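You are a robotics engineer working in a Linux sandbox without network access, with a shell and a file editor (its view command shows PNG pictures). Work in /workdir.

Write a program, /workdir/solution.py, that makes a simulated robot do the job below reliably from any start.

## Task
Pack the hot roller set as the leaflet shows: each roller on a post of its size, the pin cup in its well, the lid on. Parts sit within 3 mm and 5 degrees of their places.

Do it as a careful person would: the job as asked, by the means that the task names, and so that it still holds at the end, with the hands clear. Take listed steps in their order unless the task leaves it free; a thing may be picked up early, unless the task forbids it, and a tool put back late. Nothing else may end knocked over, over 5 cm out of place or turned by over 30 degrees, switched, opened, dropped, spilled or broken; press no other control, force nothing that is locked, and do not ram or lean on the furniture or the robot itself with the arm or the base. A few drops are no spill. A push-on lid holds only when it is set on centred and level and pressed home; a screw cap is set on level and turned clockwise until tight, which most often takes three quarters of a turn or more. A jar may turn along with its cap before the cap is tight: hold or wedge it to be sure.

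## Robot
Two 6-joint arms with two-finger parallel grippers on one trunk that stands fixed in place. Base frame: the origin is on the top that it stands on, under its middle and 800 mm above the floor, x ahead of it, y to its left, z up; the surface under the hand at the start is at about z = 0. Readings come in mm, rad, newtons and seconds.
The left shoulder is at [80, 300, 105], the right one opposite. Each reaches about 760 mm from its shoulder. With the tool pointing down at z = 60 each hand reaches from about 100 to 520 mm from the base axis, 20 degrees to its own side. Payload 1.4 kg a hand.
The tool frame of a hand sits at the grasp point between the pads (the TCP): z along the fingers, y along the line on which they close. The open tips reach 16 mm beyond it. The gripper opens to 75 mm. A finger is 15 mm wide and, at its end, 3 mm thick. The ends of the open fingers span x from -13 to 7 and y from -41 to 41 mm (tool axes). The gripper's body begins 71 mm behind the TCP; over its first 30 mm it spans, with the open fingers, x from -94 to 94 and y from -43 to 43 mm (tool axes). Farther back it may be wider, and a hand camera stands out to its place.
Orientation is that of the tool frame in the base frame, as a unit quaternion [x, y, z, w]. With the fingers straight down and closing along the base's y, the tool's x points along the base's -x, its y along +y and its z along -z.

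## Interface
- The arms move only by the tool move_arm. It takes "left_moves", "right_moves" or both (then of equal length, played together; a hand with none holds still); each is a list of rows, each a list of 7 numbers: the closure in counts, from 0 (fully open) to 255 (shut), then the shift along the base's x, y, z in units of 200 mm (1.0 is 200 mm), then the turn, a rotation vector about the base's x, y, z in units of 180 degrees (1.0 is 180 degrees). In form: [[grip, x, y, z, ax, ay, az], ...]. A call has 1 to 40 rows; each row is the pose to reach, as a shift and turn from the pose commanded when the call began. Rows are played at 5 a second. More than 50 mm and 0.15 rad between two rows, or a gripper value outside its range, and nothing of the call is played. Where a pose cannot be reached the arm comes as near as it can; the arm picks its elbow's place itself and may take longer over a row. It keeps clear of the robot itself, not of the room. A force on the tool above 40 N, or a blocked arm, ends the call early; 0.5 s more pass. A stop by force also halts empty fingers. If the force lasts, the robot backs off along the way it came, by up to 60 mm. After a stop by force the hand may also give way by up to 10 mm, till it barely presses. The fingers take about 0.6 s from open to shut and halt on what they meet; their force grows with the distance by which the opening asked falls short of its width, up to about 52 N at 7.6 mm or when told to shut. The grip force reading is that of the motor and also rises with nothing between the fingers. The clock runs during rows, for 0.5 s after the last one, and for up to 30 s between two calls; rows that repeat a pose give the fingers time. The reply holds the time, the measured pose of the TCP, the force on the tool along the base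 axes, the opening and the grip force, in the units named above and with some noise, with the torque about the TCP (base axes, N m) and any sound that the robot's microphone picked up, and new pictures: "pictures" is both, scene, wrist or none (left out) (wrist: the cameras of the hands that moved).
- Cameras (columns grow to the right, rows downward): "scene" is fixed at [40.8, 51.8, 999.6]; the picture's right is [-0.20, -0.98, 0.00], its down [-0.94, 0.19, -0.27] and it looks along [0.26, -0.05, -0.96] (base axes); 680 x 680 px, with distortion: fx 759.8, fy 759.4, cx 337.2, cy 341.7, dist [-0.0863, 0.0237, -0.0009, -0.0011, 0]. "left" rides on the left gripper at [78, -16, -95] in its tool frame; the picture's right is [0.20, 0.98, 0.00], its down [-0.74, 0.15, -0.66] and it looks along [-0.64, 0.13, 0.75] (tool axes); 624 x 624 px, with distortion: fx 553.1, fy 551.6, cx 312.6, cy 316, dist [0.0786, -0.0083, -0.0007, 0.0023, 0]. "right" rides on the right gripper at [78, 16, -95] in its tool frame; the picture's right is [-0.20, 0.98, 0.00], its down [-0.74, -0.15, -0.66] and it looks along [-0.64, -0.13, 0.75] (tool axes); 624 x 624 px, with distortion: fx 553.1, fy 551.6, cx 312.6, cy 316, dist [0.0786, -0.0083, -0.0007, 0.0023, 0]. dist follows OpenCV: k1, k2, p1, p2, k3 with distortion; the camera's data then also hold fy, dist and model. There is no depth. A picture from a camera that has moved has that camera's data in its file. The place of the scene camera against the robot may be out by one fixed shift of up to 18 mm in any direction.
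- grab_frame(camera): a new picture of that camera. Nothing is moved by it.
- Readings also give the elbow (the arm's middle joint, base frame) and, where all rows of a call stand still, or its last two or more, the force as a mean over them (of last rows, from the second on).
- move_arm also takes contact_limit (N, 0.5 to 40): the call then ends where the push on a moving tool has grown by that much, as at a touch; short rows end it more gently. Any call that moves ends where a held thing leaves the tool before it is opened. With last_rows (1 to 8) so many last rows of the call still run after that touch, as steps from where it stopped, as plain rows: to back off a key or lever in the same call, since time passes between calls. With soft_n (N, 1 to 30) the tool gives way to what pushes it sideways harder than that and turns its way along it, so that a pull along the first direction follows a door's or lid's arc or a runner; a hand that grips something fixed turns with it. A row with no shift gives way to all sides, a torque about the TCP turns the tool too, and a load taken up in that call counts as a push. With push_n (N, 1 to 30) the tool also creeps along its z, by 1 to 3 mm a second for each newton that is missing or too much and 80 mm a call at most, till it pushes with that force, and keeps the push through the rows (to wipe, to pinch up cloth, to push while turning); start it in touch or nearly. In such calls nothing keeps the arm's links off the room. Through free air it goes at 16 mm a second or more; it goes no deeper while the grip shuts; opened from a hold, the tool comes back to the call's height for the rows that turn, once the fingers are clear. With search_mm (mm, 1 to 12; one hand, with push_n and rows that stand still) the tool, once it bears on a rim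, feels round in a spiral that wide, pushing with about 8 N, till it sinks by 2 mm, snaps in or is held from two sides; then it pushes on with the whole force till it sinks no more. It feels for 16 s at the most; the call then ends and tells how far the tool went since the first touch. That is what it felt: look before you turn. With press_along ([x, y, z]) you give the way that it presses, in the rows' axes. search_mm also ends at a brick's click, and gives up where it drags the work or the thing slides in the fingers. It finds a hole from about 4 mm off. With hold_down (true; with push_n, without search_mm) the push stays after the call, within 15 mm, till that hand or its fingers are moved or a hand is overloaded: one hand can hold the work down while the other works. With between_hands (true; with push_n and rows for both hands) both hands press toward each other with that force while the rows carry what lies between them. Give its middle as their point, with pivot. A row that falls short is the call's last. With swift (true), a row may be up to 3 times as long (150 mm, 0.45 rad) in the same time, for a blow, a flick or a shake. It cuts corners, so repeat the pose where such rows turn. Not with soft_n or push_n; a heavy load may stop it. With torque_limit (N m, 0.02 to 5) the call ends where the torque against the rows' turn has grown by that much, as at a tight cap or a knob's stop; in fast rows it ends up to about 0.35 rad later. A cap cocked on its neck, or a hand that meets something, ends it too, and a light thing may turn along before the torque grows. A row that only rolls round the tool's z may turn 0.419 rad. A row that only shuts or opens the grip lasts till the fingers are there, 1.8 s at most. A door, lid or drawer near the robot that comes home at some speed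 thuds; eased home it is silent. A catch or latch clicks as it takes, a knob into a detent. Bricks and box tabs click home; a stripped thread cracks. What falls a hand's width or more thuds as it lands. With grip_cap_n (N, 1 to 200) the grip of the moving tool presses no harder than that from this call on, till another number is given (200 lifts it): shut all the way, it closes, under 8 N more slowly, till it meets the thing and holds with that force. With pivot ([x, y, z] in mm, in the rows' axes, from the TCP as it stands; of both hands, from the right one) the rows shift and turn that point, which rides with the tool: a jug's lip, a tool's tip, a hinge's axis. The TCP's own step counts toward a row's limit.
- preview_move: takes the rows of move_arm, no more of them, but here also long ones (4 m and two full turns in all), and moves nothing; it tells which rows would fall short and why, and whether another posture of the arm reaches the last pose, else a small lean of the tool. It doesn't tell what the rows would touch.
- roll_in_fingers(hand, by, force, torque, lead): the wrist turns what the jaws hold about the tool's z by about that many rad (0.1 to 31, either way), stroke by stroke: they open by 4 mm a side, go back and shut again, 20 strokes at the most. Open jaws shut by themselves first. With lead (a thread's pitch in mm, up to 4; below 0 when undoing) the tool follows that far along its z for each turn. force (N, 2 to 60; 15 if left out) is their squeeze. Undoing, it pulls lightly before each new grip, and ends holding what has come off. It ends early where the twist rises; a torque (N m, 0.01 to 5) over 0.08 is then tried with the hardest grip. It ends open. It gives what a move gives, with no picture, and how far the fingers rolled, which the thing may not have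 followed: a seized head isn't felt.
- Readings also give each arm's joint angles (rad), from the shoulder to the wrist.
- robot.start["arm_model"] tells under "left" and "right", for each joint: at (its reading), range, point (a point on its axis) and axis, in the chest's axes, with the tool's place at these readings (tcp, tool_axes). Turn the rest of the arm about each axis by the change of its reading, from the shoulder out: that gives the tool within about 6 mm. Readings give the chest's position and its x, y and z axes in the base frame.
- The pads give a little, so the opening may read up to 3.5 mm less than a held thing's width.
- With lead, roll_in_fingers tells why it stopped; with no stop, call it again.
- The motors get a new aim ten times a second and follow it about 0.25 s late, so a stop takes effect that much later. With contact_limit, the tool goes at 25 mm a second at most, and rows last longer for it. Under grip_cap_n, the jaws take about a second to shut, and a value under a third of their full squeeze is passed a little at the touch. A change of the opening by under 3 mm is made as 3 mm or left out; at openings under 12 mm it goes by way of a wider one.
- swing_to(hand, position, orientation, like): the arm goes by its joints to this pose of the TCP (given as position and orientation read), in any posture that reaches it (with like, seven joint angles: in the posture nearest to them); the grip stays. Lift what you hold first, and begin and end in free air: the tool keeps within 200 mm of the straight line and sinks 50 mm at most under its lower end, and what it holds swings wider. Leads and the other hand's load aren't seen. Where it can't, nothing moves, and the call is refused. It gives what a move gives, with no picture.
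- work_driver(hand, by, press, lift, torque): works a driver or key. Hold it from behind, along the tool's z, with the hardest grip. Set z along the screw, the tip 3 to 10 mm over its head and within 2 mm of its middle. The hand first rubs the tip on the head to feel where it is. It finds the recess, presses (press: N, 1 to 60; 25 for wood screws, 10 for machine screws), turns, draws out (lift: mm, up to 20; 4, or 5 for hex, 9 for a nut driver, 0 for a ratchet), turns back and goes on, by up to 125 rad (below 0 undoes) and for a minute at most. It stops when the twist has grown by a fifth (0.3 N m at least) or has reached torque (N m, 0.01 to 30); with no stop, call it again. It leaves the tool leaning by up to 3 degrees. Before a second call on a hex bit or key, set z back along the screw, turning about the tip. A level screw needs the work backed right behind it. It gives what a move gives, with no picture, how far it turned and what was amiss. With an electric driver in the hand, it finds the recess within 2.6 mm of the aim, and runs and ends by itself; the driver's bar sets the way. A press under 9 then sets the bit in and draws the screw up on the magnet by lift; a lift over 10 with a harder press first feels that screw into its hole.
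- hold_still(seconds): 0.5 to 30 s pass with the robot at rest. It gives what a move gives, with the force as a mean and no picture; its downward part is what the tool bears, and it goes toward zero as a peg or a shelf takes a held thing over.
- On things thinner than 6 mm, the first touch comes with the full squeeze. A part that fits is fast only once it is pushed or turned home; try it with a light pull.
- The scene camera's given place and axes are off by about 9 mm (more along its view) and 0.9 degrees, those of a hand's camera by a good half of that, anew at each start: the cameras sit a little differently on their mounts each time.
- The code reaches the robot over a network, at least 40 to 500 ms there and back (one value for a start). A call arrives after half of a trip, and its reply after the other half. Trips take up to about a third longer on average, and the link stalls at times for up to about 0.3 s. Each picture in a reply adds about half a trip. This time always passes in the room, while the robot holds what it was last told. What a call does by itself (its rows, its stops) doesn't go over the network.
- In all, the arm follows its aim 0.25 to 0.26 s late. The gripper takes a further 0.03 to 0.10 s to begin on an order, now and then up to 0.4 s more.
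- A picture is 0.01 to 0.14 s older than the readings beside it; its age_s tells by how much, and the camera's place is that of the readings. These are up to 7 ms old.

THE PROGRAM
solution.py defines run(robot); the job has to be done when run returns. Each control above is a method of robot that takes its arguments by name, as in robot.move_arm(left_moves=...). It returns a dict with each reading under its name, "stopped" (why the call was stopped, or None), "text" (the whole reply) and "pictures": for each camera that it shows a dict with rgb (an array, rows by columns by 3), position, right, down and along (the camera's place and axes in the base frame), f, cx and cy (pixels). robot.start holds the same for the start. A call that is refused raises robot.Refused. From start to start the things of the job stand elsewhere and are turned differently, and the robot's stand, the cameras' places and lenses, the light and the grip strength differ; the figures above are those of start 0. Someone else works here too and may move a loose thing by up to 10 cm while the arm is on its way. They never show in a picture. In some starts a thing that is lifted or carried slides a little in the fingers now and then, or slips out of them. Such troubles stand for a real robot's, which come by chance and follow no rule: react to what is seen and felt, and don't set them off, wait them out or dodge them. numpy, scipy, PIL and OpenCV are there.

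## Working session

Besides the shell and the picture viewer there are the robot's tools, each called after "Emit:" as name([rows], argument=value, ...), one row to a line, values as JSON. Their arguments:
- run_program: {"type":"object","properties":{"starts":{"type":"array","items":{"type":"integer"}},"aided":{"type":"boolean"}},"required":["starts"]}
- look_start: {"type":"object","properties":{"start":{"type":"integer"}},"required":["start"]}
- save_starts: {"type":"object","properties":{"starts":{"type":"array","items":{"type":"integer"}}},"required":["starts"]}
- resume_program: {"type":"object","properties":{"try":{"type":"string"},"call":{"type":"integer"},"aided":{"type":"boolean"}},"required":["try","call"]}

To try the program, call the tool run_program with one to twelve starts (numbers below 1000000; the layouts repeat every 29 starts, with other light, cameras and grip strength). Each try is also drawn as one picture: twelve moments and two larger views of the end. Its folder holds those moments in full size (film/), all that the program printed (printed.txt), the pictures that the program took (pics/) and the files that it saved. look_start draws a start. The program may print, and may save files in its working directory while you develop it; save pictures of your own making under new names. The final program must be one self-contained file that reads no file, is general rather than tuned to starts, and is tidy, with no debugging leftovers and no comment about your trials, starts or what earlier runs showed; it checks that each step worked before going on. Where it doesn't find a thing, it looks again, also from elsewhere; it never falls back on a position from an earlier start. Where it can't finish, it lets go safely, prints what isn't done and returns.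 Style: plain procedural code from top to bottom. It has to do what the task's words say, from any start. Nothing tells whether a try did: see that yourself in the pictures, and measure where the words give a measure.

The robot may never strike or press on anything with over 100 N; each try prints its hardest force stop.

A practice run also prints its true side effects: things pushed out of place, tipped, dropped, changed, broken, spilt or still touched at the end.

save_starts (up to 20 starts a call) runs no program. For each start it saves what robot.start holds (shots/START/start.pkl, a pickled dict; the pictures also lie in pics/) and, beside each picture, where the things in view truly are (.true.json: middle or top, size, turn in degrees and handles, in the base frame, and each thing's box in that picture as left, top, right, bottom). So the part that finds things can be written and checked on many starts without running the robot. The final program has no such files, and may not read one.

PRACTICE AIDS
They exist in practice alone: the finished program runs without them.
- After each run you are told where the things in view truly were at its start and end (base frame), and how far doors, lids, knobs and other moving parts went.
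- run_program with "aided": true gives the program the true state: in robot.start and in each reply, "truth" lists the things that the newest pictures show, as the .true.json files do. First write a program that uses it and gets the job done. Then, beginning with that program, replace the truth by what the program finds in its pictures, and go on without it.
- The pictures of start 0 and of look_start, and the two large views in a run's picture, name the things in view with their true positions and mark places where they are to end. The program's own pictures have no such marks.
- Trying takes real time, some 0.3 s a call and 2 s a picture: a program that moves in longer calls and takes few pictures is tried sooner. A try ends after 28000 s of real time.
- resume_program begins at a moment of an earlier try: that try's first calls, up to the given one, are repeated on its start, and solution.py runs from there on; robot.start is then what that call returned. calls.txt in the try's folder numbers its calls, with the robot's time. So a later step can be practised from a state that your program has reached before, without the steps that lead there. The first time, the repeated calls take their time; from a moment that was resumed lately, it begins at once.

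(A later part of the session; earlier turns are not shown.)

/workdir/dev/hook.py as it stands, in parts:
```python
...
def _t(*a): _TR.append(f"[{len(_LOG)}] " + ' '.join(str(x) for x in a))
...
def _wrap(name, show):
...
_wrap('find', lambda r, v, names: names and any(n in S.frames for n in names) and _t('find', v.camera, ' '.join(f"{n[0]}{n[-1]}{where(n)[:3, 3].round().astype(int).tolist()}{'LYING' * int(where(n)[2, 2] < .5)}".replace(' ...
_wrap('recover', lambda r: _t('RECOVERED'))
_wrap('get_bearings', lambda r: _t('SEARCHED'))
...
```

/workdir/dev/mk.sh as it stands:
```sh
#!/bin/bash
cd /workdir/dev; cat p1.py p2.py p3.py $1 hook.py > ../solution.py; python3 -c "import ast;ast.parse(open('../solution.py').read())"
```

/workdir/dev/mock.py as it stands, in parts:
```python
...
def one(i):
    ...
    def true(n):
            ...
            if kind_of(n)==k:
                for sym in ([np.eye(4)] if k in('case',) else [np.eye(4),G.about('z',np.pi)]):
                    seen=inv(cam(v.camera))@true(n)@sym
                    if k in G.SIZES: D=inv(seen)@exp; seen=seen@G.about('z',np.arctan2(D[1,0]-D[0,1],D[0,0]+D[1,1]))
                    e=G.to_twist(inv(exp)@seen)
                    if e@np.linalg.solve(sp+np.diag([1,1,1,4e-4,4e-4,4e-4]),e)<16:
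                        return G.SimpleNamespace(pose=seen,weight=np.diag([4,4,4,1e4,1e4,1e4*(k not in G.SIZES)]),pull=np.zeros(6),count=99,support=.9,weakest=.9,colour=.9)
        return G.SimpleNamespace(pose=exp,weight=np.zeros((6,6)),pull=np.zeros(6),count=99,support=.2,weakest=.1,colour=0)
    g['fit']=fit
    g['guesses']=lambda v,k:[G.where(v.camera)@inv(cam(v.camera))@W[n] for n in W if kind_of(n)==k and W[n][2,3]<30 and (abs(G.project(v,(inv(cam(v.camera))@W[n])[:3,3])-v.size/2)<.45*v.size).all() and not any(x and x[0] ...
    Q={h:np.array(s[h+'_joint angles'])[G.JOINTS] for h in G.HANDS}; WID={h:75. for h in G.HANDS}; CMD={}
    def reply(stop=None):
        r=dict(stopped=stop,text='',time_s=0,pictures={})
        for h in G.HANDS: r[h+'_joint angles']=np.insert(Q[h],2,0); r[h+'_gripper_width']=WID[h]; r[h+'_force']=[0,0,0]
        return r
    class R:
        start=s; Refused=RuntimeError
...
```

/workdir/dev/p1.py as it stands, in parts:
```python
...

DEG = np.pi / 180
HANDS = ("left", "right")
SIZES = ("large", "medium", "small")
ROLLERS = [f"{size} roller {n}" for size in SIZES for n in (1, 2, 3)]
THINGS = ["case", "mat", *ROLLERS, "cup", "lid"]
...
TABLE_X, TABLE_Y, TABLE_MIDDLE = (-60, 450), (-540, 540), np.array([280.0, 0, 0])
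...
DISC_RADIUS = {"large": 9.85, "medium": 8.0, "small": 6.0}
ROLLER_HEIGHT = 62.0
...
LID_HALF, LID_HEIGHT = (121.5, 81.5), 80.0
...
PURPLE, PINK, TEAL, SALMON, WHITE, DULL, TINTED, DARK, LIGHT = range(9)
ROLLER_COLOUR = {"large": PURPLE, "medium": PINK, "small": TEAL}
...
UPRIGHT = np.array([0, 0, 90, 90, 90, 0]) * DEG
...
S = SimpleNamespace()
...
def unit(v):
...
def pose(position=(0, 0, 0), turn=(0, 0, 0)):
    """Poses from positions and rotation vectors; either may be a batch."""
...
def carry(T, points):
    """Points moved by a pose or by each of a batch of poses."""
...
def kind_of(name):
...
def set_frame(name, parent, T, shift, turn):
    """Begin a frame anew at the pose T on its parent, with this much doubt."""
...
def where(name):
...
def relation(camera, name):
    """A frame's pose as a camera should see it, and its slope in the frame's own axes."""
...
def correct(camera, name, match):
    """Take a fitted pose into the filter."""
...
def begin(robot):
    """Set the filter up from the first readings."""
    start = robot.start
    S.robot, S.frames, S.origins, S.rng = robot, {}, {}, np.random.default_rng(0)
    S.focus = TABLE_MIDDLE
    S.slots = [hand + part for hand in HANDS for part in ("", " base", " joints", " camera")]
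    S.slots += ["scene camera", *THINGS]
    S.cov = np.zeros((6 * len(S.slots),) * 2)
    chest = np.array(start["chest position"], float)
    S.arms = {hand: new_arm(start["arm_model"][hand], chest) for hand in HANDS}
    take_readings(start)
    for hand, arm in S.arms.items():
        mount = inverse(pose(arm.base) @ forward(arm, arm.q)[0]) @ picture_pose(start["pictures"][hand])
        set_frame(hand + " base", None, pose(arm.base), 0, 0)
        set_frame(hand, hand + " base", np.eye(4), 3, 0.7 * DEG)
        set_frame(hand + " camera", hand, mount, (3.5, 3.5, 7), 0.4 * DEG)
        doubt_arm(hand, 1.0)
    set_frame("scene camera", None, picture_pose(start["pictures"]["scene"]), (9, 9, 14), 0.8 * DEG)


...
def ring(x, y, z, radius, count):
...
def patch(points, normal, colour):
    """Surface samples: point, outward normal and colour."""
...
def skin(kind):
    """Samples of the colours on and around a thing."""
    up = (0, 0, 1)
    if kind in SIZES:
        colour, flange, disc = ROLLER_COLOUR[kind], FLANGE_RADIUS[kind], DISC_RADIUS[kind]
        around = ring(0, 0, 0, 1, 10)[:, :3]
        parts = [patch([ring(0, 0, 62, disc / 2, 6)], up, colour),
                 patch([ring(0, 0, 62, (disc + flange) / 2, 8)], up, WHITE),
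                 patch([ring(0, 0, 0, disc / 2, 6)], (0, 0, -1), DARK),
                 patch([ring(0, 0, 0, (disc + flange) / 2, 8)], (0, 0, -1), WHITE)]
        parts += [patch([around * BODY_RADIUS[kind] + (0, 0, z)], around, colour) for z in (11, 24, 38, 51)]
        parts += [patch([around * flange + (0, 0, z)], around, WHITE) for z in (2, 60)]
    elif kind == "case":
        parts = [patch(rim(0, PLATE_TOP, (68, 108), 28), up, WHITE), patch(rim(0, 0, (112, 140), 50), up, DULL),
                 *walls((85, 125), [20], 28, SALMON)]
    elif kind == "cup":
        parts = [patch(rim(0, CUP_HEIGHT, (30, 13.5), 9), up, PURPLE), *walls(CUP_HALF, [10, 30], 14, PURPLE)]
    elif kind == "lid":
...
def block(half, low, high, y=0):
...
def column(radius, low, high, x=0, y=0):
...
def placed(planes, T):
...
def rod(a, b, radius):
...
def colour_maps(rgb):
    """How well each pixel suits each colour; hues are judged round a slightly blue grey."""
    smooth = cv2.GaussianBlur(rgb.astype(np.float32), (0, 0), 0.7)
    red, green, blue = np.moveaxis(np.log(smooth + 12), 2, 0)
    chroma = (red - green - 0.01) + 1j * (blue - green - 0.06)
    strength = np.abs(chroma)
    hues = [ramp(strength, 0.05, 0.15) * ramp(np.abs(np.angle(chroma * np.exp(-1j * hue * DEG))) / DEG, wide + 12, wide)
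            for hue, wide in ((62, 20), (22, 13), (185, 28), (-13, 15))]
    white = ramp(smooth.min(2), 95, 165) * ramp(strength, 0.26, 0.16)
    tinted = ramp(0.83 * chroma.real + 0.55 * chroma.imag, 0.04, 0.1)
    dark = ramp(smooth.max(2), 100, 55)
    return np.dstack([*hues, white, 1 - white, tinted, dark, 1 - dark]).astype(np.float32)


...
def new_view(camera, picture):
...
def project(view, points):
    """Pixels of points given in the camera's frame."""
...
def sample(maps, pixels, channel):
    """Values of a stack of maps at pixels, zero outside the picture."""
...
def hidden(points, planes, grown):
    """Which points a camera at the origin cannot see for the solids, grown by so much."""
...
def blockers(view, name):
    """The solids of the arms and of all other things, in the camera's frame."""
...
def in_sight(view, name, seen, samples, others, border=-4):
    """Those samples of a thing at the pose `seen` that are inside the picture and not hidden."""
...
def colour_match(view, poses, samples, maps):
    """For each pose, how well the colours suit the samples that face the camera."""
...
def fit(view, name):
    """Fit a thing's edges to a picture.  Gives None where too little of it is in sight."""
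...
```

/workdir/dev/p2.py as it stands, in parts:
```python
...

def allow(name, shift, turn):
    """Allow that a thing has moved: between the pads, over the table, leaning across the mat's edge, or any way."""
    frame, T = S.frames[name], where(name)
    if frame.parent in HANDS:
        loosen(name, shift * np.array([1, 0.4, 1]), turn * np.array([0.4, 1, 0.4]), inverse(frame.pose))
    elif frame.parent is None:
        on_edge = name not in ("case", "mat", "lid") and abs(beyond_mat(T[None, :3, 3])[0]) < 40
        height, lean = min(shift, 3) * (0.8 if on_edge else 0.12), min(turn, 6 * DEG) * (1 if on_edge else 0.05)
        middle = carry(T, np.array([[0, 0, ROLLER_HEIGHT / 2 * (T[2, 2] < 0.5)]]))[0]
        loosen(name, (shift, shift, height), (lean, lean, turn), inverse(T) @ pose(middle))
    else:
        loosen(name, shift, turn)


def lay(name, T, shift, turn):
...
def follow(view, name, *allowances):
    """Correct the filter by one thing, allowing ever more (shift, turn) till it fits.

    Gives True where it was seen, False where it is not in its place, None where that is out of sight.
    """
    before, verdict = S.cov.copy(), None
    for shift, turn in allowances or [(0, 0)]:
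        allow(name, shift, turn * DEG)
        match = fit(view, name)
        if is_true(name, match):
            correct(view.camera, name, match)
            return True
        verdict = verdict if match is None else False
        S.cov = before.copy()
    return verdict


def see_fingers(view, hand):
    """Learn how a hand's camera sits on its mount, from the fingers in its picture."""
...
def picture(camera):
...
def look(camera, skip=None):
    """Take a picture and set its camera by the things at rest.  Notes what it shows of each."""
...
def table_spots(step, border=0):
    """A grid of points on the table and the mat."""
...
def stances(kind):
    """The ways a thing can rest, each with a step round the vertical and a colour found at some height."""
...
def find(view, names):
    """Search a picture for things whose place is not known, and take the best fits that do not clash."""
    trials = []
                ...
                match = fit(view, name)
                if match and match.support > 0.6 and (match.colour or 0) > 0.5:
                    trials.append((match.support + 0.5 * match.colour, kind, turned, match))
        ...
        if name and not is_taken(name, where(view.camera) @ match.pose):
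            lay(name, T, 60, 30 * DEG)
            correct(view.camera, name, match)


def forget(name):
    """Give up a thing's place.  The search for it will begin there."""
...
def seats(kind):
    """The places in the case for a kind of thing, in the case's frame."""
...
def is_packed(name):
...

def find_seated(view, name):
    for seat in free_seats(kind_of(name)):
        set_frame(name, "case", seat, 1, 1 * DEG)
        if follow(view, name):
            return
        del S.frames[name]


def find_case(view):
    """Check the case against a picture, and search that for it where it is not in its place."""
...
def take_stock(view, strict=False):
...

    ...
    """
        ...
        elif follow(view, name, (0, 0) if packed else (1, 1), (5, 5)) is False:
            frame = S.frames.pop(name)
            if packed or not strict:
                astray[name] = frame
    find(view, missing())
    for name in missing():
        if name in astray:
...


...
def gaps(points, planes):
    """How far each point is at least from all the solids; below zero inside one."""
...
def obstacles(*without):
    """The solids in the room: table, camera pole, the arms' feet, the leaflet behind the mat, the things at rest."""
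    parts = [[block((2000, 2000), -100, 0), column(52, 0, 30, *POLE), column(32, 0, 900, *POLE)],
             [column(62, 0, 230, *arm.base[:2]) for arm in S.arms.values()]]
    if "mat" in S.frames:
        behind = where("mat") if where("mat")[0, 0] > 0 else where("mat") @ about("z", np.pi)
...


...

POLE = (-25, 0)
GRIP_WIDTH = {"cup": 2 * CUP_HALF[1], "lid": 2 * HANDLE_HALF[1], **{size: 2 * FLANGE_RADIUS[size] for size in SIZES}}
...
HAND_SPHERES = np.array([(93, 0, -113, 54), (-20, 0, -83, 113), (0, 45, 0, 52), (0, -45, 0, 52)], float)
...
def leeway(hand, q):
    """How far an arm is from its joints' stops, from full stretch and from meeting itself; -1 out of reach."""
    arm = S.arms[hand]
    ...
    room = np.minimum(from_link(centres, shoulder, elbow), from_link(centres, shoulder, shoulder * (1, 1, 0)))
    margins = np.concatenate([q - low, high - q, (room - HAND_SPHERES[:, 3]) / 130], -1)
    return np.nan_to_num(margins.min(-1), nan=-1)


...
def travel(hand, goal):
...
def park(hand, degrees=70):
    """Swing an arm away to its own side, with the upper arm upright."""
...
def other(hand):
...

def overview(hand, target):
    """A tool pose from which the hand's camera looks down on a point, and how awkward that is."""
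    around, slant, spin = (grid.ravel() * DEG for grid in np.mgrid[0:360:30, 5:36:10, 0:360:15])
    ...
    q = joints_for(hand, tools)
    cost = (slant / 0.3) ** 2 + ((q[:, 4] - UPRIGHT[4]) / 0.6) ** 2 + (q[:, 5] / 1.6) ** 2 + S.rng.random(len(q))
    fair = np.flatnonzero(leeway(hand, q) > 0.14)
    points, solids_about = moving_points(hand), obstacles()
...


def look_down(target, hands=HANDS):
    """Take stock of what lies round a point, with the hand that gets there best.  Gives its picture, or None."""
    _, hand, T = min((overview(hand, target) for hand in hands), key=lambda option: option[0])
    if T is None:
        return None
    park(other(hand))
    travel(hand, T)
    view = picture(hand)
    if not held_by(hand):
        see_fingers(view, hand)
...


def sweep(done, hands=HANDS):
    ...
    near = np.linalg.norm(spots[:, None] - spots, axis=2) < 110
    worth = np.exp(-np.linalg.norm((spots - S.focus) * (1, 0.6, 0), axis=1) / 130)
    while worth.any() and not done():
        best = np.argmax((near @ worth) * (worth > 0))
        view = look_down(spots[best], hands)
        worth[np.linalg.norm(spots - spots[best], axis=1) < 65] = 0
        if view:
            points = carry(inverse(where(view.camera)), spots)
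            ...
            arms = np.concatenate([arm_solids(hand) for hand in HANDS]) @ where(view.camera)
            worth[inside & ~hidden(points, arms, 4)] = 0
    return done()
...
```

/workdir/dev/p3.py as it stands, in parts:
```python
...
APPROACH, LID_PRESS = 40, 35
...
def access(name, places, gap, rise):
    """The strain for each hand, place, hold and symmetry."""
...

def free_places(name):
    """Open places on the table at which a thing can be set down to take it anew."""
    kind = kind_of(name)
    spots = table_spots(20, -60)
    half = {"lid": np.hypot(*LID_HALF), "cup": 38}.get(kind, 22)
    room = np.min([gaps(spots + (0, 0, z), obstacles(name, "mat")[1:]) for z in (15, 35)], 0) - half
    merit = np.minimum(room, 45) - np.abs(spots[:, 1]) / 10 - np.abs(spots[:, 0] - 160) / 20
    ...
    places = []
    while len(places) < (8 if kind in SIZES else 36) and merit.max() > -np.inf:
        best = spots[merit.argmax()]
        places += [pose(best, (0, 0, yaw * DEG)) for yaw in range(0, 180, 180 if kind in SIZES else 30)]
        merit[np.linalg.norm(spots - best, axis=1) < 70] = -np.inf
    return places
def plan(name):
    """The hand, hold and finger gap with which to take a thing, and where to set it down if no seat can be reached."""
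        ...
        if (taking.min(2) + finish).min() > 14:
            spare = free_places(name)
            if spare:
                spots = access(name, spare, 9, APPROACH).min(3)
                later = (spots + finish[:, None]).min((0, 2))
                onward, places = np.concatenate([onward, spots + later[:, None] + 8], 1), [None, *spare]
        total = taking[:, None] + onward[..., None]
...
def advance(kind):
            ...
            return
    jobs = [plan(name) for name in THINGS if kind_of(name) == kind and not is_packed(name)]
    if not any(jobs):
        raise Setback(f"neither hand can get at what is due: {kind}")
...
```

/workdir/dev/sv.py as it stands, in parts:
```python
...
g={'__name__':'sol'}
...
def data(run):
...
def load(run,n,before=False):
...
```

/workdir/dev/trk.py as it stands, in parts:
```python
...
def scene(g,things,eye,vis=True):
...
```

View /tmp/a.png

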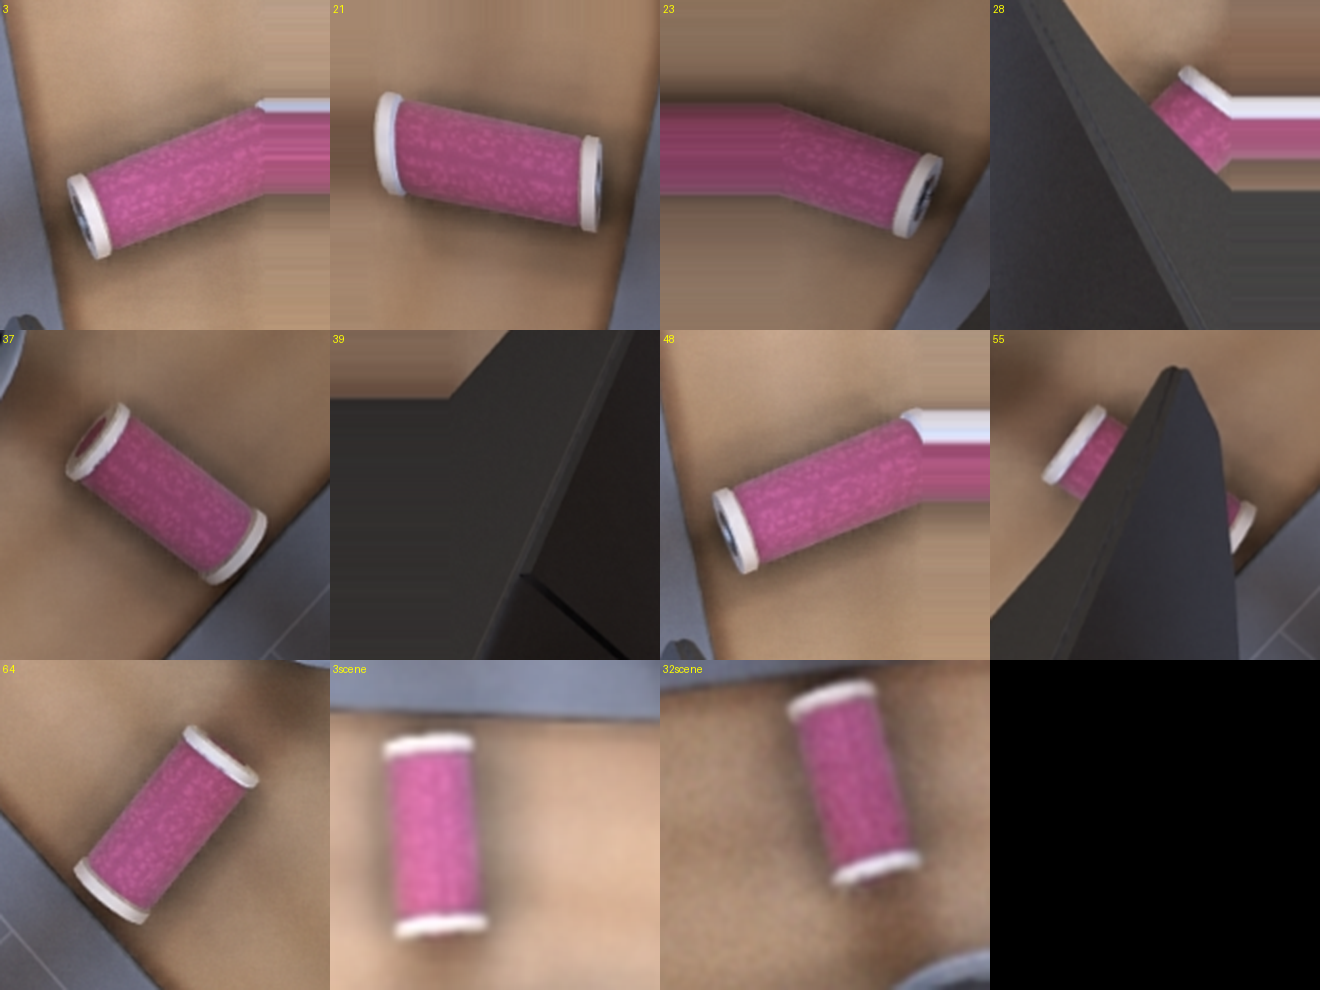

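```bash
cd /workdir/dev; cat > /tmp/e.py <<'EOF'
import sys,json; sys.path.insert(0,'/workdir/dev')
from sv import *
G=g['SimpleNamespace'](**g); S=G.S
for run in ['014_start%d'%i for i in (32,40,42,48,53,58)]:
    start,LOG,pics,snap=data(run); out=[]
    for n in pics:
        v,rgb=load(run,n)
        if 'case' not in S.frames: continue
        S.frames.pop('lid',None)
        for tag,T in (('T',G.where('case')@G.pose((0,-265,0))),('F',G.where('case')@G.seats('lid')[0])):
            G.lay('lid',T,2,1*G.DEG); m=G.fit(v,'lid')
            if m and m.support>.5 and m.weakest>.35:
                sk=G.skin('lid'); o=G.blockers(v,'lid'); r=[]
                for c in (G.SALMON,G.TINTED):
                    s=G.in_sight(v,'lid',m.pose,sk[sk[:,6]==c],o); r.append(f"{len(s)}:{G.colour_match(v,m.pose[None],s,v.colours)[0]:.2f}" if len(s) else '-')
                out.append(f"{tag}{n} n{m.count} q{m.support:.2f} {r[0]} {r[1]}")
    print(run,' | '.join(out))
EOF
time python3 /tmp/e.py
```

```text
014_start32 T5 n55 q0.78 - 2:0.72 | T7 n66 q0.77 - 7:1.00 | T9 n192 q0.81 33:0.99 16:0.81 | T11 n112 q0.77 11:1.00 6:0.73 | T19 n28 q0.74 - 1:0.05 | F23 n46 q0.57 - 2:0.00 | T28 n60 q0.77 - 1:0.72 | T30 n200 q0.75 31:1.00 13:0.89 | F30 n142 q0.53 25:0.01 9:0.05 | F37 n56 q0.53 - 3:0.27 | T44 n108 q0.78 - 7:0.83 | F44 n88 q0.52 - 7:0.07 | T50 n40 q0.80 - - | F55 n32 q0.59 - - | T62 n235 q0.76 25:1.00 16:0.89 | F64 n48 q0.72 - 1:0.00 | T66 n46 q0.84 - - | F66 n81 q0.58 - 6:0.00
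014_start40 T5 n70 q0.82 - 3:0.40 | T7 n70 q0.79 - 7:0.87 | T9 n191 q0.80 33:0.27 14:0.84 | T11 n55 q0.69 - 4:0.70 | F15 n85 q0.57 33:0.00 8:0.00 | T19 n26 q0.84 - - | T23 n98 q0.78 3:0.12 6:0.46 | F25 n175 q0.53 33:0.00 14:0.00 | F27 n47 q0.50 - 2:0.00 | F29 n174 q0.53 33:0.00 14:0.00 | F31 n53 q0.58 - 2:0.00 | T36 n56 q0.83 - 2:0.45 | T38 n204 q0.73 33:0.03 13:0.59 | F38 n86 q0.61 1:0.00 8:0.01 | T49 n177 q0.74 6:0.16 10:0.46 | T51 n70 q0.81 - 2:0.00
014_start42 F3 n196 q0.54 33:0.01 14:0.11 | T5 n55 q0.80 - 3:1.00 | T9 n84 q0.63 1:1.00 2:0.98 | F11 n129 q0.57 18:0.03 10:0.18 | T13 n96 q0.78 6:1.00 9:0.97 | T15 n91 q0.71 - 8:1.00 | T19 n29 q0.66 - - | T21 n148 q0.76 25:1.00 10:1.00 | T26 n159 q0.65 30:0.82 8:0.68 | F26 n120 q0.54 24:0.01 8:0.00 | F31 n84 q0.50 1:0.00 8:0.02 | T38 n126 q0.51 33:0.39 12:0.75 | T42 n104 q0.75 - 8:0.76 | F42 n52 q0.80 - 8:0.19
014_start48 T3 n61 q0.82 - 2:0.66 | F3 n208 q0.54 33:0.01 18:0.06 | T7 n43 q0.76 - 2:0.79 | T9 n184 q0.75 32:0.49 10:0.80 | F9 n95 q0.51 28:0.00 6:0.50 | T20 n163 q0.69 33:0.04 8:0.50 | T27 n120 q0.76 - 14:0.43 | T31 n96 q0.73 31:0.00 7:0.94 | T35 n71 q0.59 - 4:0.96 | F35 n43 q0.60 - 2:0.00 | T37 n161 q0.67 33:0.05 8:0.53 | F37 n166 q0.53 33:0.03 11:0.00 | T44 n165 q0.72 - 12:0.46 | T48 n91 q0.72 28:0.00 7:0.90 | T53 n64 q0.64 - 2:0.88 | F53 n72 q0.66 - 2:0.00 | T57 n37 q0.86 - 5:0.52
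014_start53 T3 n26 q0.79 - - | T7 n225 q0.72 33:1.00 12:0.94 | T9 n54 q0.60 - 1:1.00 | T20 n169 q0.69 33:1.00 9:0.79 | T27 n168 q0.72 1:1.00 12:0.89 | T29 n134 q0.71 30:0.93 12:0.99 | F34 n29 q0.67 - 3:0.00 | T41 n56 q0.79 - 6:0.98 | T43 n141 q0.77 6:0.98 10:0.92 | T55 n84 q0.75 7:1.00 10:0.87 | F55 n61 q0.60 - 4:0.50 | T59 n85 q0.78 - 7:0.89 | T63 n46 q0.84 - - | T65 n227 q0.58 28:1.00 18:0.90 | F65 n97 q0.56 3:0.00 6:0.00 | T76 n36 q0.75 - - | F76 n118 q0.52 31:0.00 14:0.29 | T81 n139 q0.73 33:0.97 11:0.96 | T83 n31 q0.84 - 2:0.91
014_start58 T5 n61 q0.86 - 7:0.90 | T7 n174 q0.75 34:0.98 17:0.91 | T9 n96 q0.81 3:0.96 5:0.88 | T13 n188 q0.79 33:0.92 17:0.95 | T15 n27 q0.78 - 1:1.00 | T19 n124 q0.81 16:0.97 10:0.95 | T21 n161 q0.81 34:0.96 13:0.91 | T26 n80 q0.73 - 3:0.48 | T36 n263 q0.71 33:0.69 18:0.78 | T40 n29 q0.80 - - | F40 n66 q0.74 - - | T42 n130 q0.78 5:1.00 8:0.42
real	0m27.953s
user	0m27.713s
sys	0m0.196s
```

```bash
cd /workdir/dev; cat > /tmp/e.py <<'EOF'
import sys,json; sys.path.insert(0,'/workdir/dev')
from sv import *
G=g['SimpleNamespace'](**g); S=G.S; cv2=G.cv2
def chroma(rgb):
    sm=cv2.GaussianBlur(rgb.astype(np.float32),(0,0),.7); r,gg,b=np.moveaxis(np.log(sm+12),2,0); return np.dstack([r-gg-.01,b-gg-.06,sm.max(2)])
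def stats(v,rgb,name,pose,col):
    sk=G.skin(G.kind_of(name)); s=G.in_sight(v,name,pose,sk[sk[:,6]==col],G.blockers(v,name))
    if len(s)<6: return None
    u=G.project(v,G.carry(pose,s[:,:3])); c=chroma(rgb); x=[np.median(G.sample(c,u,k)) for k in range(3)]
    return f"{np.degrees(np.arctan2(x[1],x[0])):.0f}/{np.hypot(x[0],x[1]):.2f}/{x[2]:.0f}"
for i in range(60):
    s=pickle.load(open(f'/workdir/shots/{i}/start.pkl','rb')); tr=json.load(open(glob.glob(f"/workdir/shots/{i}/pics/*scene.true.json")[0]))['things']
    W=g['truth_poses'](tr); out=[]
    for cam in ('right','left'):
        G.begin(G.SimpleNamespace(start=s))
        for n,T in W.items(): G.set_frame(n,None,T,.3,.002)
        p=s['pictures'][cam]; v=G.new_view(cam,p); G.see_fingers(v,cam)
        for n in ('case','lid'):
            if n in W:
                m=G.fit(v,n)
                if m and m.support>.62:
                    G.correct(v.camera,n,m)
                    if n=='lid': out.append(cam[0]+' H '+str(stats(v,p['rgb'],n,m.pose,G.SALMON))+' T '+str(stats(v,p['rgb'],n,m.pose,G.TINTED)))
    if out: print(i,*out,end=' || ')
EOF
time python3 /tmp/e.py
```

```text
0 r H None T None || 1 r H None T None || 2 r H None T None || 3 r H None T None || 4 r H None T None || 5 r H None T -1/0.12/170 || 6 r H None T 58/0.11/158 || 9 r H None T 64/0.10/193 || 10 r H None T None || 11 r H None T None || 12 r H None T None || 14 r H None T None || 15 r H None T None || 16 r H None T None || 17 r H None T None || 18 r H None T None || 20 r H None T None || 22 r H None T None || 25 r H None T None || 26 r H 22/0.10/212 T 15/0.11/226 || 29 r H None T None || 31 r H None T None || 32 r H None T None || 35 r H -24/0.32/162 T -12/0.14/178 || 36 r H None T None || 37 r H None T None || 42 r H None T 27/0.08/211 ||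 44 r H None T None || 47 r H None T None || 50 r H None T None || 51 r H None T None || 54 r H None T None || 55 r H None T None || 56 r H None T None || 58 r H None T None || 59 r H None T None || 
real	0m30.128s
user	0m29.870s
sys	0m0.206s
```

```bash
cd /workdir/dev; cat > /tmp/e2.py <<'EOF'
exec(open('/tmp/e.py').read().split('for i in range(60)')[0])
for run in ['014_start%d'%i for i in (32,40,42,48,53,58)]:
    start,LOG,pics,snap=data(run); out=[]
    for n in pics:
        v,rgb=load(run,n)
        if 'case' not in S.frames: continue
        S.frames.pop('lid',None)
        G.lay('lid',G.where('case')@G.pose((0,-265,0)),2,1*G.DEG); m=G.fit(v,'lid')
        if m and m.support>.6:
            h=stats(v,rgb,'lid',m.pose,G.SALMON)
            if h: out.append(v.camera[0]+h+' T'+str(stats(v,rgb,'lid',m.pose,G.TINTED)))
    print(run,*out)
out=[]
for i in range(60):
    s=pickle.load(open(f'/workdir/shots/{i}/start.pkl','rb')); tr=json.load(open(glob.glob(f"/workdir/shots/{i}/pics/*scene.true.json")[0]))['things']
    t=[t for t in tr if 'lid' in t['name']]
    if not t: continue
    W=g['truth_poses'](tr); G.begin(G.SimpleNamespace(start=s))
    for n,T in W.items(): G.set_frame(n,None,T,.3,.002)
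    p=s['pictures']['scene']; v=G.new_view('scene',p); ok=[G.follow(v,n) for n in ('case','mat','lid') if n in W]
    h=stats(v,p['rgb'],'lid',G.relation(v.camera,'lid')[0],G.SALMON)
    if h and ok[0]: out.append(h)
print(*sorted(out,key=lambda h:int(h.split('/')[0])))
EOF
time python3 /tmp/e2.py
```

```text
014_start32 l-12/0.20/209 T-16/0.16/141 l-8/0.21/205 T-16/0.16/154 l-3/0.21/179 T-4/0.16/130 l-2/0.19/178 T7/0.14/136
014_start40 l9/0.15/211 T32/0.11/145 l18/0.16/216 T76/0.10/184 l15/0.16/166 T86/0.11/181
014_start42 l-6/0.21/216 T-2/0.16/151 l-5/0.21/213 T2/0.14/161 l4/0.22/174 T51/0.09/177
014_start48 l8/0.16/231 T30/0.09/170 r14/0.19/189 T94/0.12/163 r22/0.17/199 T69/0.12/158 r14/0.19/219 T90/0.12/176 r22/0.17/193 T70/0.12/153
014_start53 l-11/0.23/223 T-27/0.21/139 r-11/0.23/239 T1/0.11/149 l-1/0.22/233 T24/0.11/173 l-10/0.24/179 T26/0.11/143 r-11/0.22/233 T16/0.10/154 l-3/0.22/204 T12/0.12/134
014_start58 l-0/0.16/219 T9/0.13/151 l-0/0.15/224 T12/0.12/167 l0/0.15/225 T12/0.10/151 l-2/0.16/213 T15/0.12/148 l6/0.16/237 T33/0.11/166
-136/0.12/120 -126/0.02/61 -96/0.08/83 -92/0.05/59 -82/0.10/68 -66/0.05/74 -61/0.28/153 -57/0.15/62 -36/0.20/54 -34/0.01/76 -33/0.08/74 -25/0.33/221 -15/0.18/143 -14/0.26/206 -13/0.31/155 -13/0.26/163 -12/0.21/219 -11/0.29/179 -11/0.23/220 -6/0.25/220 -4/0.28/203 -3/0.24/187 0/0.15/242 2/0.20/194 3/0.14/109 4/0.15/237 4/0.21/168 13/0.16/236 18/0.16/210 23/0.16/238 63/0.02/104 166/0.04/92
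real	0m40.333s
user	0m40.027s
sys	0m0.296s
```

```bash
cd /workdir/dev; cp p1.py old/p1_c.py; cp p2.py old/p2_c.py; cp p3.py old/p3_c.py; python3 - <<'EOF'
import re
def sub(f,a,b,n=1):
    s=open(f).read(); assert s.count(a)>=1,(f,a); assert n==0 or s.count(a)==n,(f,a,s.count(a)); open(f,'w').write(s.replace(a,b))
sub('p1.py',"(185, 28), (-13, 15))","(185, 28), (-1, 25))")
sub('p1.py',"S.robot, S.frames, S.origins, S.rng = robot, {}, {}, np.random.default_rng(0)\n    S.focus = TABLE_MIDDLE",
 "S.robot, S.frames, S.rng = robot, {}, np.random.default_rng(0)\n    S.focus, S.origins, S.ends_known = TABLE_MIDDLE, {}, set()")
sub('p1.py',"                 patch([ring(0, 0, 0, disc / 2, 6)], (0, 0, -1), DARK),\n","")
sub('p2.py',"        verdict = verdict if match is None else False\n","        verdict = False if match and match.count > 95 else verdict\n")
sub('p2.py',"None where that is out of sight.","None where too little of that is in sight.")
sub('p2.py',"            lay(name, T, 60, 30 * DEG)\n","            lay(name, T, 60, 30 * DEG)\n            S.ends_known.discard(name)\n")
sub('p2.py',"""        set_frame(name, "case", seat, 1, 1 * DEG)
        if follow(view, name):
            return
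        del S.frames[name]
""","""        set_frame(name, "case", seat, 1, 1 * DEG)
        match = fit(view, name)
        if is_sure(match):
            correct(view.camera, name, match)
            return
        del S.frames[name]
""")
sub('p2.py',"if match and match.support > 0.6 and (match.colour or 0) > 0.5:","if is_sure(match):")
sub('p2.py',"def allow(name, shift, turn):",'''def is_sure(match):
    """Whether a fit is good enough for a thing that was not expected."""
    return match is not None and match.count > 50 and match.support > 0.6 and (match.colour or 0) > 0.5


def allow(name, shift, turn):''')
sub('p2.py',"""            frame = S.frames.pop(name)
            if packed or not strict:
                astray[name] = frame
""","""            if packed or not strict:
                astray[name] = S.frames[name]
            forget(name)
""")
sub('p2.py',"""        else:
            find_seated(view, name)
""","""        elif kind_of(name) in map(kind_of, S.origins):
            find_seated(view, name)
""")
sub('p2.py',"""[block((2000, 2000), -100, 0), column(52, 0, 30, *POLE), column(32, 0, 900, *POLE)],
""","""[block((2000, 2000), -100, 0), column(52, 0, 30, *POLE[0, :2])], rod(*POLE, 34),
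""")
sub('p2.py',"POLE = (-25, 0)","POLE = np.array([(-25.0, 0, 30), (-150, 0, 470)])")
sub('p2.py',"""    margins = np.concatenate([q - low, high - q, (room - HAND_SPHERES[:, 3]) / 130], -1)""",
"""    inward = -np.sign(arm.base[1] * arm.axes[0, 2]) * q[..., :1]
    margins = np.concatenate([q - low, high - q, (room - HAND_SPHERES[:, 3]) / 130, 106 * DEG - inward], -1)""")
sub('p2.py',"from full stretch and from meeting itself; -1 out of reach.","from full stretch, from itself and from the pole; -1 out of reach.")
sub('p2.py','''def overview(hand, target):
    """A tool pose from which the hand's camera looks down on a point, and how awkward that is."""''',
'''def overview(hand, target, side):
    """A tool pose from which the hand's camera looks down on a point from about a side, and how awkward that is."""''')
sub('p2.py',"    cost = (slant / 0.3) ** 2 + ((q[:, 4] - UPRIGHT[4]) / 0.6) ** 2 + (q[:, 5] / 1.6) ** 2 + S.rng.random(len(q))\n",
"""    cost = ((unit(eyes[:, :3, 3] - target) - unit(side)) ** 2).sum(1) / 0.3 ** 2 + S.rng.random(len(q))
    cost += ((q[:, 4] - UPRIGHT[4]) / 0.6) ** 2 + (q[:, 5] / 1.6) ** 2
""")
sub('p2.py','''def look_down(target, hands=HANDS):
    """Take stock of what lies round a point, with the hand that gets there best.  Gives its picture, or None."""
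    _, hand, T = min((overview(hand, target) for hand in hands), key=lambda option: option[0])
    if T is None:
        return None
    park(other(hand))
    travel(hand, T)
    view = picture(hand)
''','''def go_over(target, hands=HANDS, side=UP):
    """Bring the camera that gets there best over a point.  Gives its hand, or None."""
    _, hand, T = min((overview(hand, target, side) for hand in hands), key=lambda option: option[0])
    if T is None:
        return None
    park(other(hand))
    travel(hand, T)
    return hand


def look_down(target, hands=HANDS):
    """Take stock of what lies round a point.  Gives the picture, or None."""
    hand = go_over(target, hands)
    if hand is None:
        return None
    view = picture(hand)
''')
sub('p1.py',"DEG = np.pi / 180\n","DEG = np.pi / 180\nUP = np.array([0.0, 0, 1])\n")
sub('p2.py','''    worth = np.exp(-np.linalg.norm((spots - S.focus) * (1, 0.6, 0), axis=1) / 130)
    while worth.any() and not done():
        best = np.argmax((near @ worth) * (worth > 0))
        view = look_down(spots[best], hands)
        worth[np.linalg.norm(spots - spots[best], axis=1) < 65] = 0
''','''    unseen = gaps(spots, obstacles(*THINGS)) > 0
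    while unseen.any() and not done():
        worth = unseen * np.exp(-np.linalg.norm((spots - S.focus) * (1, 0.6, 0), axis=1) / 130)
        best = np.argmax((near @ worth) * unseen)
        view = look_down(spots[best], hands)
        unseen[np.linalg.norm(spots - spots[best], axis=1) < 65] = False
''')
sub('p2.py',"worth[inside & ~hidden(points, arms, 4)] = 0","unseen[inside & ~hidden(points, arms, 4)] = False")
open('p2.py','a').write('''

def is_lying(name):
    return abs(where(name)[2, 2]) < 0.5


def tell_ends(name):
    """Look at both ends of a fallen roller.  The closed one is that which shows more of the roller's colour."""
    kind, upended = kind_of(name), pose((0, 0, ROLLER_HEIGHT), (np.pi, 0, 0))
    disc, shown = patch([ring(0, 0, ROLLER_HEIGHT, DISC_RADIUS[kind] / 2, 12)], UP, ROLLER_COLOUR[kind]), []
    for end in (np.eye(4), upended):
        T = where(name) @ end
        hand = go_over(T[:3, 3] + ROLLER_HEIGHT * T[:3, 2], side=T[:3, 2] + UP)
        view = hand and look(hand, skip=name)
        if view and follow(view, name, (1.5, 1.5), (7, 6)):
            seen = relation(view.camera, name)[0] @ end
            if unit(seen[:3, 3] + ROLLER_HEIGHT * seen[:3, 2]) @ seen[:3, 2] < -0.25:
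                shown.append(colour_match(view, seen[None], disc, view.colours)[0])
                continue
        shown.append(0.4)
    if shown[1] > shown[0]:
        lay(name, where(name) @ upended, 2, 2 * DEG)
    S.ends_known.add(name)
''')
sub('p2.py',"ROLLER_HEIGHT / 2 * (T[2, 2] < 0.5)","ROLLER_HEIGHT / 2 * is_lying(name)")
# planner
sub('p3.py','''def free_places(name):
    """Open places on the table at which a thing can be set down to take it anew."""
    kind = kind_of(name)
    spots = table_spots(20, -60)
    half = {"lid": np.hypot(*LID_HALF), "cup": 38}.get(kind, 22)
''','''def free_places(name, lying=False):
    """Open places on the table at which a thing can be set down to take it anew."""
    kind = kind_of(name)
    spots, stance = table_spots(20, -60), stances(kind)[lying][0]
    half = {"lid": np.hypot(*LID_HALF), "cup": 38}.get(kind, 38 if lying else 22)
    yaws = range(0, 360, 30) if lying else [0] if kind in SIZES else range(0, 180, 30)
''')
sub('p3.py','''    while len(places) < (8 if kind in SIZES else 36) and merit.max() > -np.inf:
        best = spots[merit.argmax()]
        places += [pose(best, (0, 0, yaw * DEG)) for yaw in range(0, 180, 180 if kind in SIZES else 30)]
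''','''    while len(places) < min(8 * len(yaws), 48) and merit.max() > -np.inf:
        best = spots[merit.argmax()]
        places += [pose(best, (0, 0, yaw * DEG)) @ stance for yaw in yaws]
''')
sub('p3.py','''            spare = free_places(name)
            if spare:
                spots = access(name, spare, 9, APPROACH).min(3)
                later = (spots + finish[:, None]).min((0, 2))
''','''            spare = free_places(name) + (free_places(name, True) if kind in SIZES and is_lying(name) else [])
            if spare:
                spots = access(name, spare, 9, APPROACH).min(3)
                later = (spots + finish[:, None]).min((0, 2))
                later = np.minimum(later, ((spots[:, :, None] + spots[:, None]).min((0, 3)) + later + 8).min(1))
''')
sub('p3.py','''    jobs = [plan(name) for name in THINGS if kind_of(name) == kind and not is_packed(name)]
''','''    names = [name for name in THINGS if kind_of(name) == kind and not is_packed(name)]
    for name in names:
        if kind in SIZES and is_lying(name) and name not in S.ends_known:
            tell_ends(name)
    jobs = [plan(name) for name in names]
''')
sub('hook.py',"_wrap('recover',","_wrap('tell_ends', lambda r, n: _t('ENDS', n, where(n)[:3, 2]))\n_wrap('recover',")
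EOF
export OMP_NUM_THREADS=1 OPENBLAS_NUM_THREADS=1; grep -n "colour_match\|skin" mock.py | head; sed -i "s/    g\['fit'\]=fit/    g['fit']=fit; g['tell_ends']=lambda n:(S.ends_known.add(n))/" mock.py; time python3 mock.py 3 32 24 10; grep -n "plan medium\|==" /tmp/trace32.txt | sed -n 7,24p
```

```text
3 OK drops 0 hits 0 [] | The set is packed.; calls 219 pics 64 packed 11 setbacks 0; 
32 OK drops 0 hits 0 [] | The set is packed.; calls 230 pics 65 packed 11 setbacks 0; 
24 OK drops 0 hits 0 [] | The set is packed.; calls 209 pics 59 packed 11 setbacks 0; 
10 OK drops 0 hits 0 [] | The set is packed.; calls 204 pics 59 packed 11 setbacks 0; 
112:[83] plan medium roller 1 [303.  40.   5.] right cost 0.5 gap 9 pitch 10 None
113:[83] plan medium roller 2 [141.7  38.3  14.5] right cost 20.6 gap 9 pitch 90 [ 33.2 135.5  14.5  23.5  87.8 -23.5]
114:[83] plan medium roller 3 [383. 180.   5.] left cost 2.3 gap 9 pitch 20 None
123:[88] == take medium roller 2 None [None, 'medium roller 2']
130:[95] == set_down medium roller 2 None [None, None]
131:[95] plan medium roller 1 [303.  40.   5.] right cost 0.5 gap 9 pitch 10 None
132:[95] plan medium roller 2 [ 33.2 135.5  14.5] left cost 10.0 gap 9 pitch 55 None
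133:[95] plan medium roller 3 [383. 180.   5.] left cost 2.3 gap 9 pitch 20 None
143:[103] == take medium roller 2 None ['medium roller 2', None]
156:[113] == seat medium roller 2 True [None, None]
157:[113] plan medium roller 1 [303.   40.2   5. ] right cost 0.9 gap 9 pitch 10 None
158:[113] plan medium roller 3 [383.1 180.2   5. ] left cost 2.0 gap 9 pitch 20 None
167:[118] == take medium roller 3 None ['medium roller 3', None]
180:[127] == seat medium roller 3 True [None, None]
181:[127] plan medium roller 1 [303.   40.1   5. ] right cost 0.9 gap 9 pitch 10 None
191:[135] == take medium roller 1 None [None, 'medium roller 1']
204:[144] == seat medium roller 1 True [None, None]
216:[149] == take small roller 3 None [None, 'small roller 3']
real	0m31.793s
user	0m59.515s
sys	0m1.687s
```

```bash
cd /workdir/dev; cat > /tmp/e.py <<'EOF'
import sys; sys.path.insert(0,'/workdir/dev')
from sv import *
G=g['SimpleNamespace'](**g); S=G.S
v,rgb=load('014_start53',50); C=G.where(v.camera)
for u in ((667-520,230),(703-520,287),(843-520,108)):
    u=np.array(u)*v.size[0]/520; d=C[:3,:3]@np.r_[(u-v.centre)/v.focal,1]; print(C[:3,3]+d*(4-C[2,3])/d[2])
EOF
python3 /tmp/e.py
```

```text
[ 31.61 199.53   4.  ]
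[ 90.23 198.61   4.  ]
[ 23.97 394.95   4.  ]
```

```bash
cd /workdir/dev; cat > ed.py <<'EOF'
def sub(f,a,b,n=1):
    f='/workdir/dev/'+f; s=open(f).read(); assert s.count(a)>=1,(f,a); assert n==0 or s.count(a)==n,(f,a,s.count(a)); open(f,'w').write(s.replace(a,b))
EOF
python3 - <<'EOF'
from ed import sub
sub('p2.py',"""             [column(62, 0, 230, *arm.base[:2]) for arm in S.arms.values()]]
""","""             *(placed([column(62, 0, 230), block((36, 104), 0, 16)], pose(arm.base)) for arm in S.arms.values())]
""")
sub('p3.py',"for z in (15, 35)], 0)","for z in (12, 35)], 0)")
EOF
./mk.sh
```

```text
(no output)
```

Emit:
run_program(starts=[32,42,53])

```text
start 32: the program ran to its end; ended at 743 s after 269 calls; force stops 0; side effects: none; picture: runs/015_start32/film.png
truly, at the start (base frame, mm): roller case middle [303.0, -150.0, 52.0], turned -90.0 degrees; large hair roller middle [223.0, 40.0, 36.0], turned -90.0 degrees; large hair roller middle [303.0, 180.0, 36.0], turned -90.0 degrees; large hair roller middle [383.0, 110.0, 36.0], turned -90.0 degrees; medium hair roller middle [111.0, 34.0, 14.0], turned -82.0 degrees; medium hair roller middle [303.0, 40.0, 36.0], turned -90.0 degrees; medium hair roller middle [383.0, 180.0, 36.0], turned -90.0 degrees; small hair roller middle [223.0, 180.0, 36.0], turned -90.0 degrees; small hair roller middle [383.0, 40.0, 36.0], turned -90.0 degrees; small hair roller middle [303.0, 110.0, 36.0], turned -90.0 degrees; pin cup middle [181.0, -80.0, 25.0], turned -180.0 degrees; clear roller lid middle [303.0, -415.0, 58.0], turned -180.0 degrees; grey work mat middle [303.0, -150.0, 3.0], turned -90.0 degrees; roller leaflet middle [567.0, -150.0, 133.0], turned -90.0 degrees
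truly, at the end (base frame, mm): roller case middle [303.0, -150.0, 52.0], turned -90.0 degrees; large hair roller middle [347.0, -175.0, 80.0], turned -140.0 degrees; large hair roller middle [347.0, -120.0, 80.0], turned -120.0 degrees; large hair roller middle [347.0, -65.0, 80.0], turned -110.0 degrees; medium hair roller middle [299.0, -120.0, 80.0], turned 95.0 degrees; medium hair roller middle [299.0, -175.0, 80.0], turned -140.0 degrees; medium hair roller middle [299.0, -65.0, 80.0], turned -101.0 degrees; small hair roller middle [257.0, -175.0, 80.0], turned -161.0 degrees; small hair roller middle [257.0, -120.0, 80.0], turned -110.0 degrees; small hair roller middle [257.0, -65.0, 80.0], turned -131.0 degrees; pin cup middle [304.0, -233.0, 69.0], turned 90.0 degrees; clear roller lid middle [304.0, -150.0, 94.0], turned -90.0 degrees; green t-shirt middle [-48.0, 588.0, 48.0], its own corners (two of the hem, then the upper outer ends) [[-44.0, 472.0, 19.0], [-68.0, 603.0, 7.0], [77.0, 496.0, 8.0], [-110.0, 515.0, 7.0]], the middle of its top edge [-19.0, 717.0, 10.0], 13% lying open; polish lid middle [230.0, -790.0, 15.0], turned -90.0 degrees; polish tin middle [230.0, -790.0, 8.0], turned -90.0 degrees; polish dauber middle [220.0, -880.0, 37.0], turned -90.0 degrees
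The set is packed.
calls 269 pics 70 packed 11 setbacks 0

start 42: the program ran to its end; ended at 542 s after 220 calls; force stops 0; side effects: none; picture: runs/015_start42/film.png
truly, at the start (base frame, mm): roller case middle [303.0, 0.0, 52.0], turned -90.0 degrees; large hair roller middle [223.0, 190.0, 36.0], turned -90.0 degrees; large hair roller middle [303.0, 330.0, 36.0], turned -90.0 degrees; large hair roller middle [383.0, 260.0, 36.0], turned -90.0 degrees; medium hair roller middle [223.0, 260.0, 36.0], turned -90.0 degrees; medium hair roller middle [303.0, 190.0, 36.0], turned -90.0 degrees; medium hair roller middle [383.0, 330.0, 36.0], turned -90.0 degrees; small hair roller middle [223.0, 330.0, 36.0], turned -90.0 degrees; small hair roller middle [383.0, 190.0, 36.0], turned -90.0 degrees; small hair roller middle [303.0, 260.0, 36.0], turned -90.0 degrees; pin cup middle [181.0, 70.0, 25.0], turned -180.0 degrees; clear roller lid middle [303.0, -265.0, 58.0], turned -180.0 degrees; grey work mat middle [303.0, 0.0, 3.0], turned -90.0 degrees; roller leaflet middle [567.0, 0.0, 133.0], turned -90.0 degrees
truly, at the end (base frame, mm): roller case middle [303.0, 0.0, 52.0], turned -90.0 degrees; large hair roller middle [347.0, 85.0, 80.0], turned -110.0 degrees; large hair roller middle [347.0, 31.0, 80.0], turned -139.0 degrees; large hair roller middle [347.0, -25.0, 80.0], turned -129.0 degrees; medium hair roller middle [299.0, 85.0, 80.0], turned -140.0 degrees; medium hair roller middle [299.0, -25.0, 80.0], turned -90.0 degrees; medium hair roller middle [299.0, 30.0, 80.0], turned -120.0 degrees; small hair roller middle [257.0, 85.0, 80.0], turned 130.0 degrees; small hair roller middle [257.0, -25.0, 80.0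], turned -161.0 degrees; small hair roller middle [257.0, 30.0, 80.0], turned -169.0 degrees; pin cup middle [304.0, -83.0, 69.0], turned 90.0 degrees; clear roller lid middle [304.0, 1.0, 94.0], turned -90.0 degrees; polish lid middle [230.0, -640.0, 15.0], turned -90.0 degrees; polish tin middle [230.0, -640.0, 8.0], turned -90.0 degrees; polish dauber middle [220.0, -730.0, 37.0], turned -90.0 degrees; shoe brush middle [325.0, -700.0, 20.0], turned -85.0 degrees
The set is packed.
calls 220 pics 58 packed 11 setbacks 0

start 53: the program ran to its end; ended at 601 s after 244 calls; force stops 0; side effects: none; picture: runs/015_start53/film.png
truly, at the start (base frame, mm): roller case middle [303.0, 50.0, 52.0], turned -90.0 degrees; large hair roller middle [223.0, 240.0, 36.0], turned -90.0 degrees; large hair roller middle [303.0, 380.0, 36.0], turned -90.0 degrees; large hair roller middle [383.0, 310.0, 36.0], turned -90.0 degrees; medium hair roller middle [-5.0, 161.0, 31.0], turned -59.0 degrees; medium hair roller middle [303.0, 240.0, 36.0], turned -90.0 degrees; medium hair roller middle [383.0, 380.0, 36.0], turned -90.0 degrees; small hair roller middle [223.0, 380.0, 36.0], turned -90.0 degrees; small hair roller middle [383.0, 240.0, 36.0], turned -90.0 degrees; small hair roller middle [303.0, 310.0, 36.0], turned -90.0 degrees; pin cup middle [181.0, 120.0, 25.0], turned -180.0 degrees; clear roller lid middle [303.0, -215.0, 58.0], turned -180.0 degrees; grey work mat middle [303.0, 50.0, 3.0], turned -90.0 degrees; roller leaflet middle [567.0, 50.0, 133.0], turned -90.0 degrees; boot lace end middle [544.0, -561.0, 181.0]; laced boot middle [531.0, -597.0, 118.0], turned 0.0 degrees
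truly, at the end (base frame, mm): roller case middle [303.0, 50.0, 52.0], turned -90.0 degrees; large hair roller middle [347.0, 135.0, 80.0], turned -61.0 degrees; large hair roller middle [347.0, 25.0, 80.0], turned -150.0 degrees; large hair roller middle [347.0, 80.0, 80.0], turned -131.0 degrees; medium hair roller middle [299.0, 25.0, 80.0], turned -160.0 degrees; medium hair roller middle [299.0, 135.0, 80.0], turned -101.0 degrees; medium hair roller middle [299.0, 80.0, 80.0], turned -121.0 degrees; small hair roller middle [257.0, 80.0, 80.0], turned 119.0 degrees; small hair roller middle [257.0, 25.0, 80.0], turned -171.0 degrees; small hair roller middle [257.0, 135.0, 80.0], turned -101.0 degrees; clear roller lid middle [304.0, 51.0, 94.0], turned -90.0 degrees; polish lid middle [230.0, -590.0, 15.0], turned -90.0 degrees; polish tin middle [230.0, -590.0, 8.0], turned -90.0 degrees; polish dauber middle [220.0, -680.0, 37.0], turned -90.0 degrees; shoe brush middle [325.0, -650.0, 20.0], turned -85.0 degrees; green t-shirt middle [-48.0, 788.0, 48.0], its own corners (two of the hem, then the upper outer ends) [[-44.0, 672.0, 19.0], [-68.0, 803.0, 7.0], [77.0, 696.0, 8.0], [-110.0, 715.0, 7.0]], the middle of its top edge [-19.0, 917.0, 10.0], 13% lying open
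truly, parts that move: first bench drawer slides from 0 (shut) to 340 (open) mm: 0 at the start, 0 to 0 on the way, 0 at the end; second bench drawer slides from 0 (shut) to 340 (open) mm: 0 at the start, 0 to 0 on the way, 0 at the end
The set is packed.
calls 244 pics 62 packed 11 setbacks 0
```

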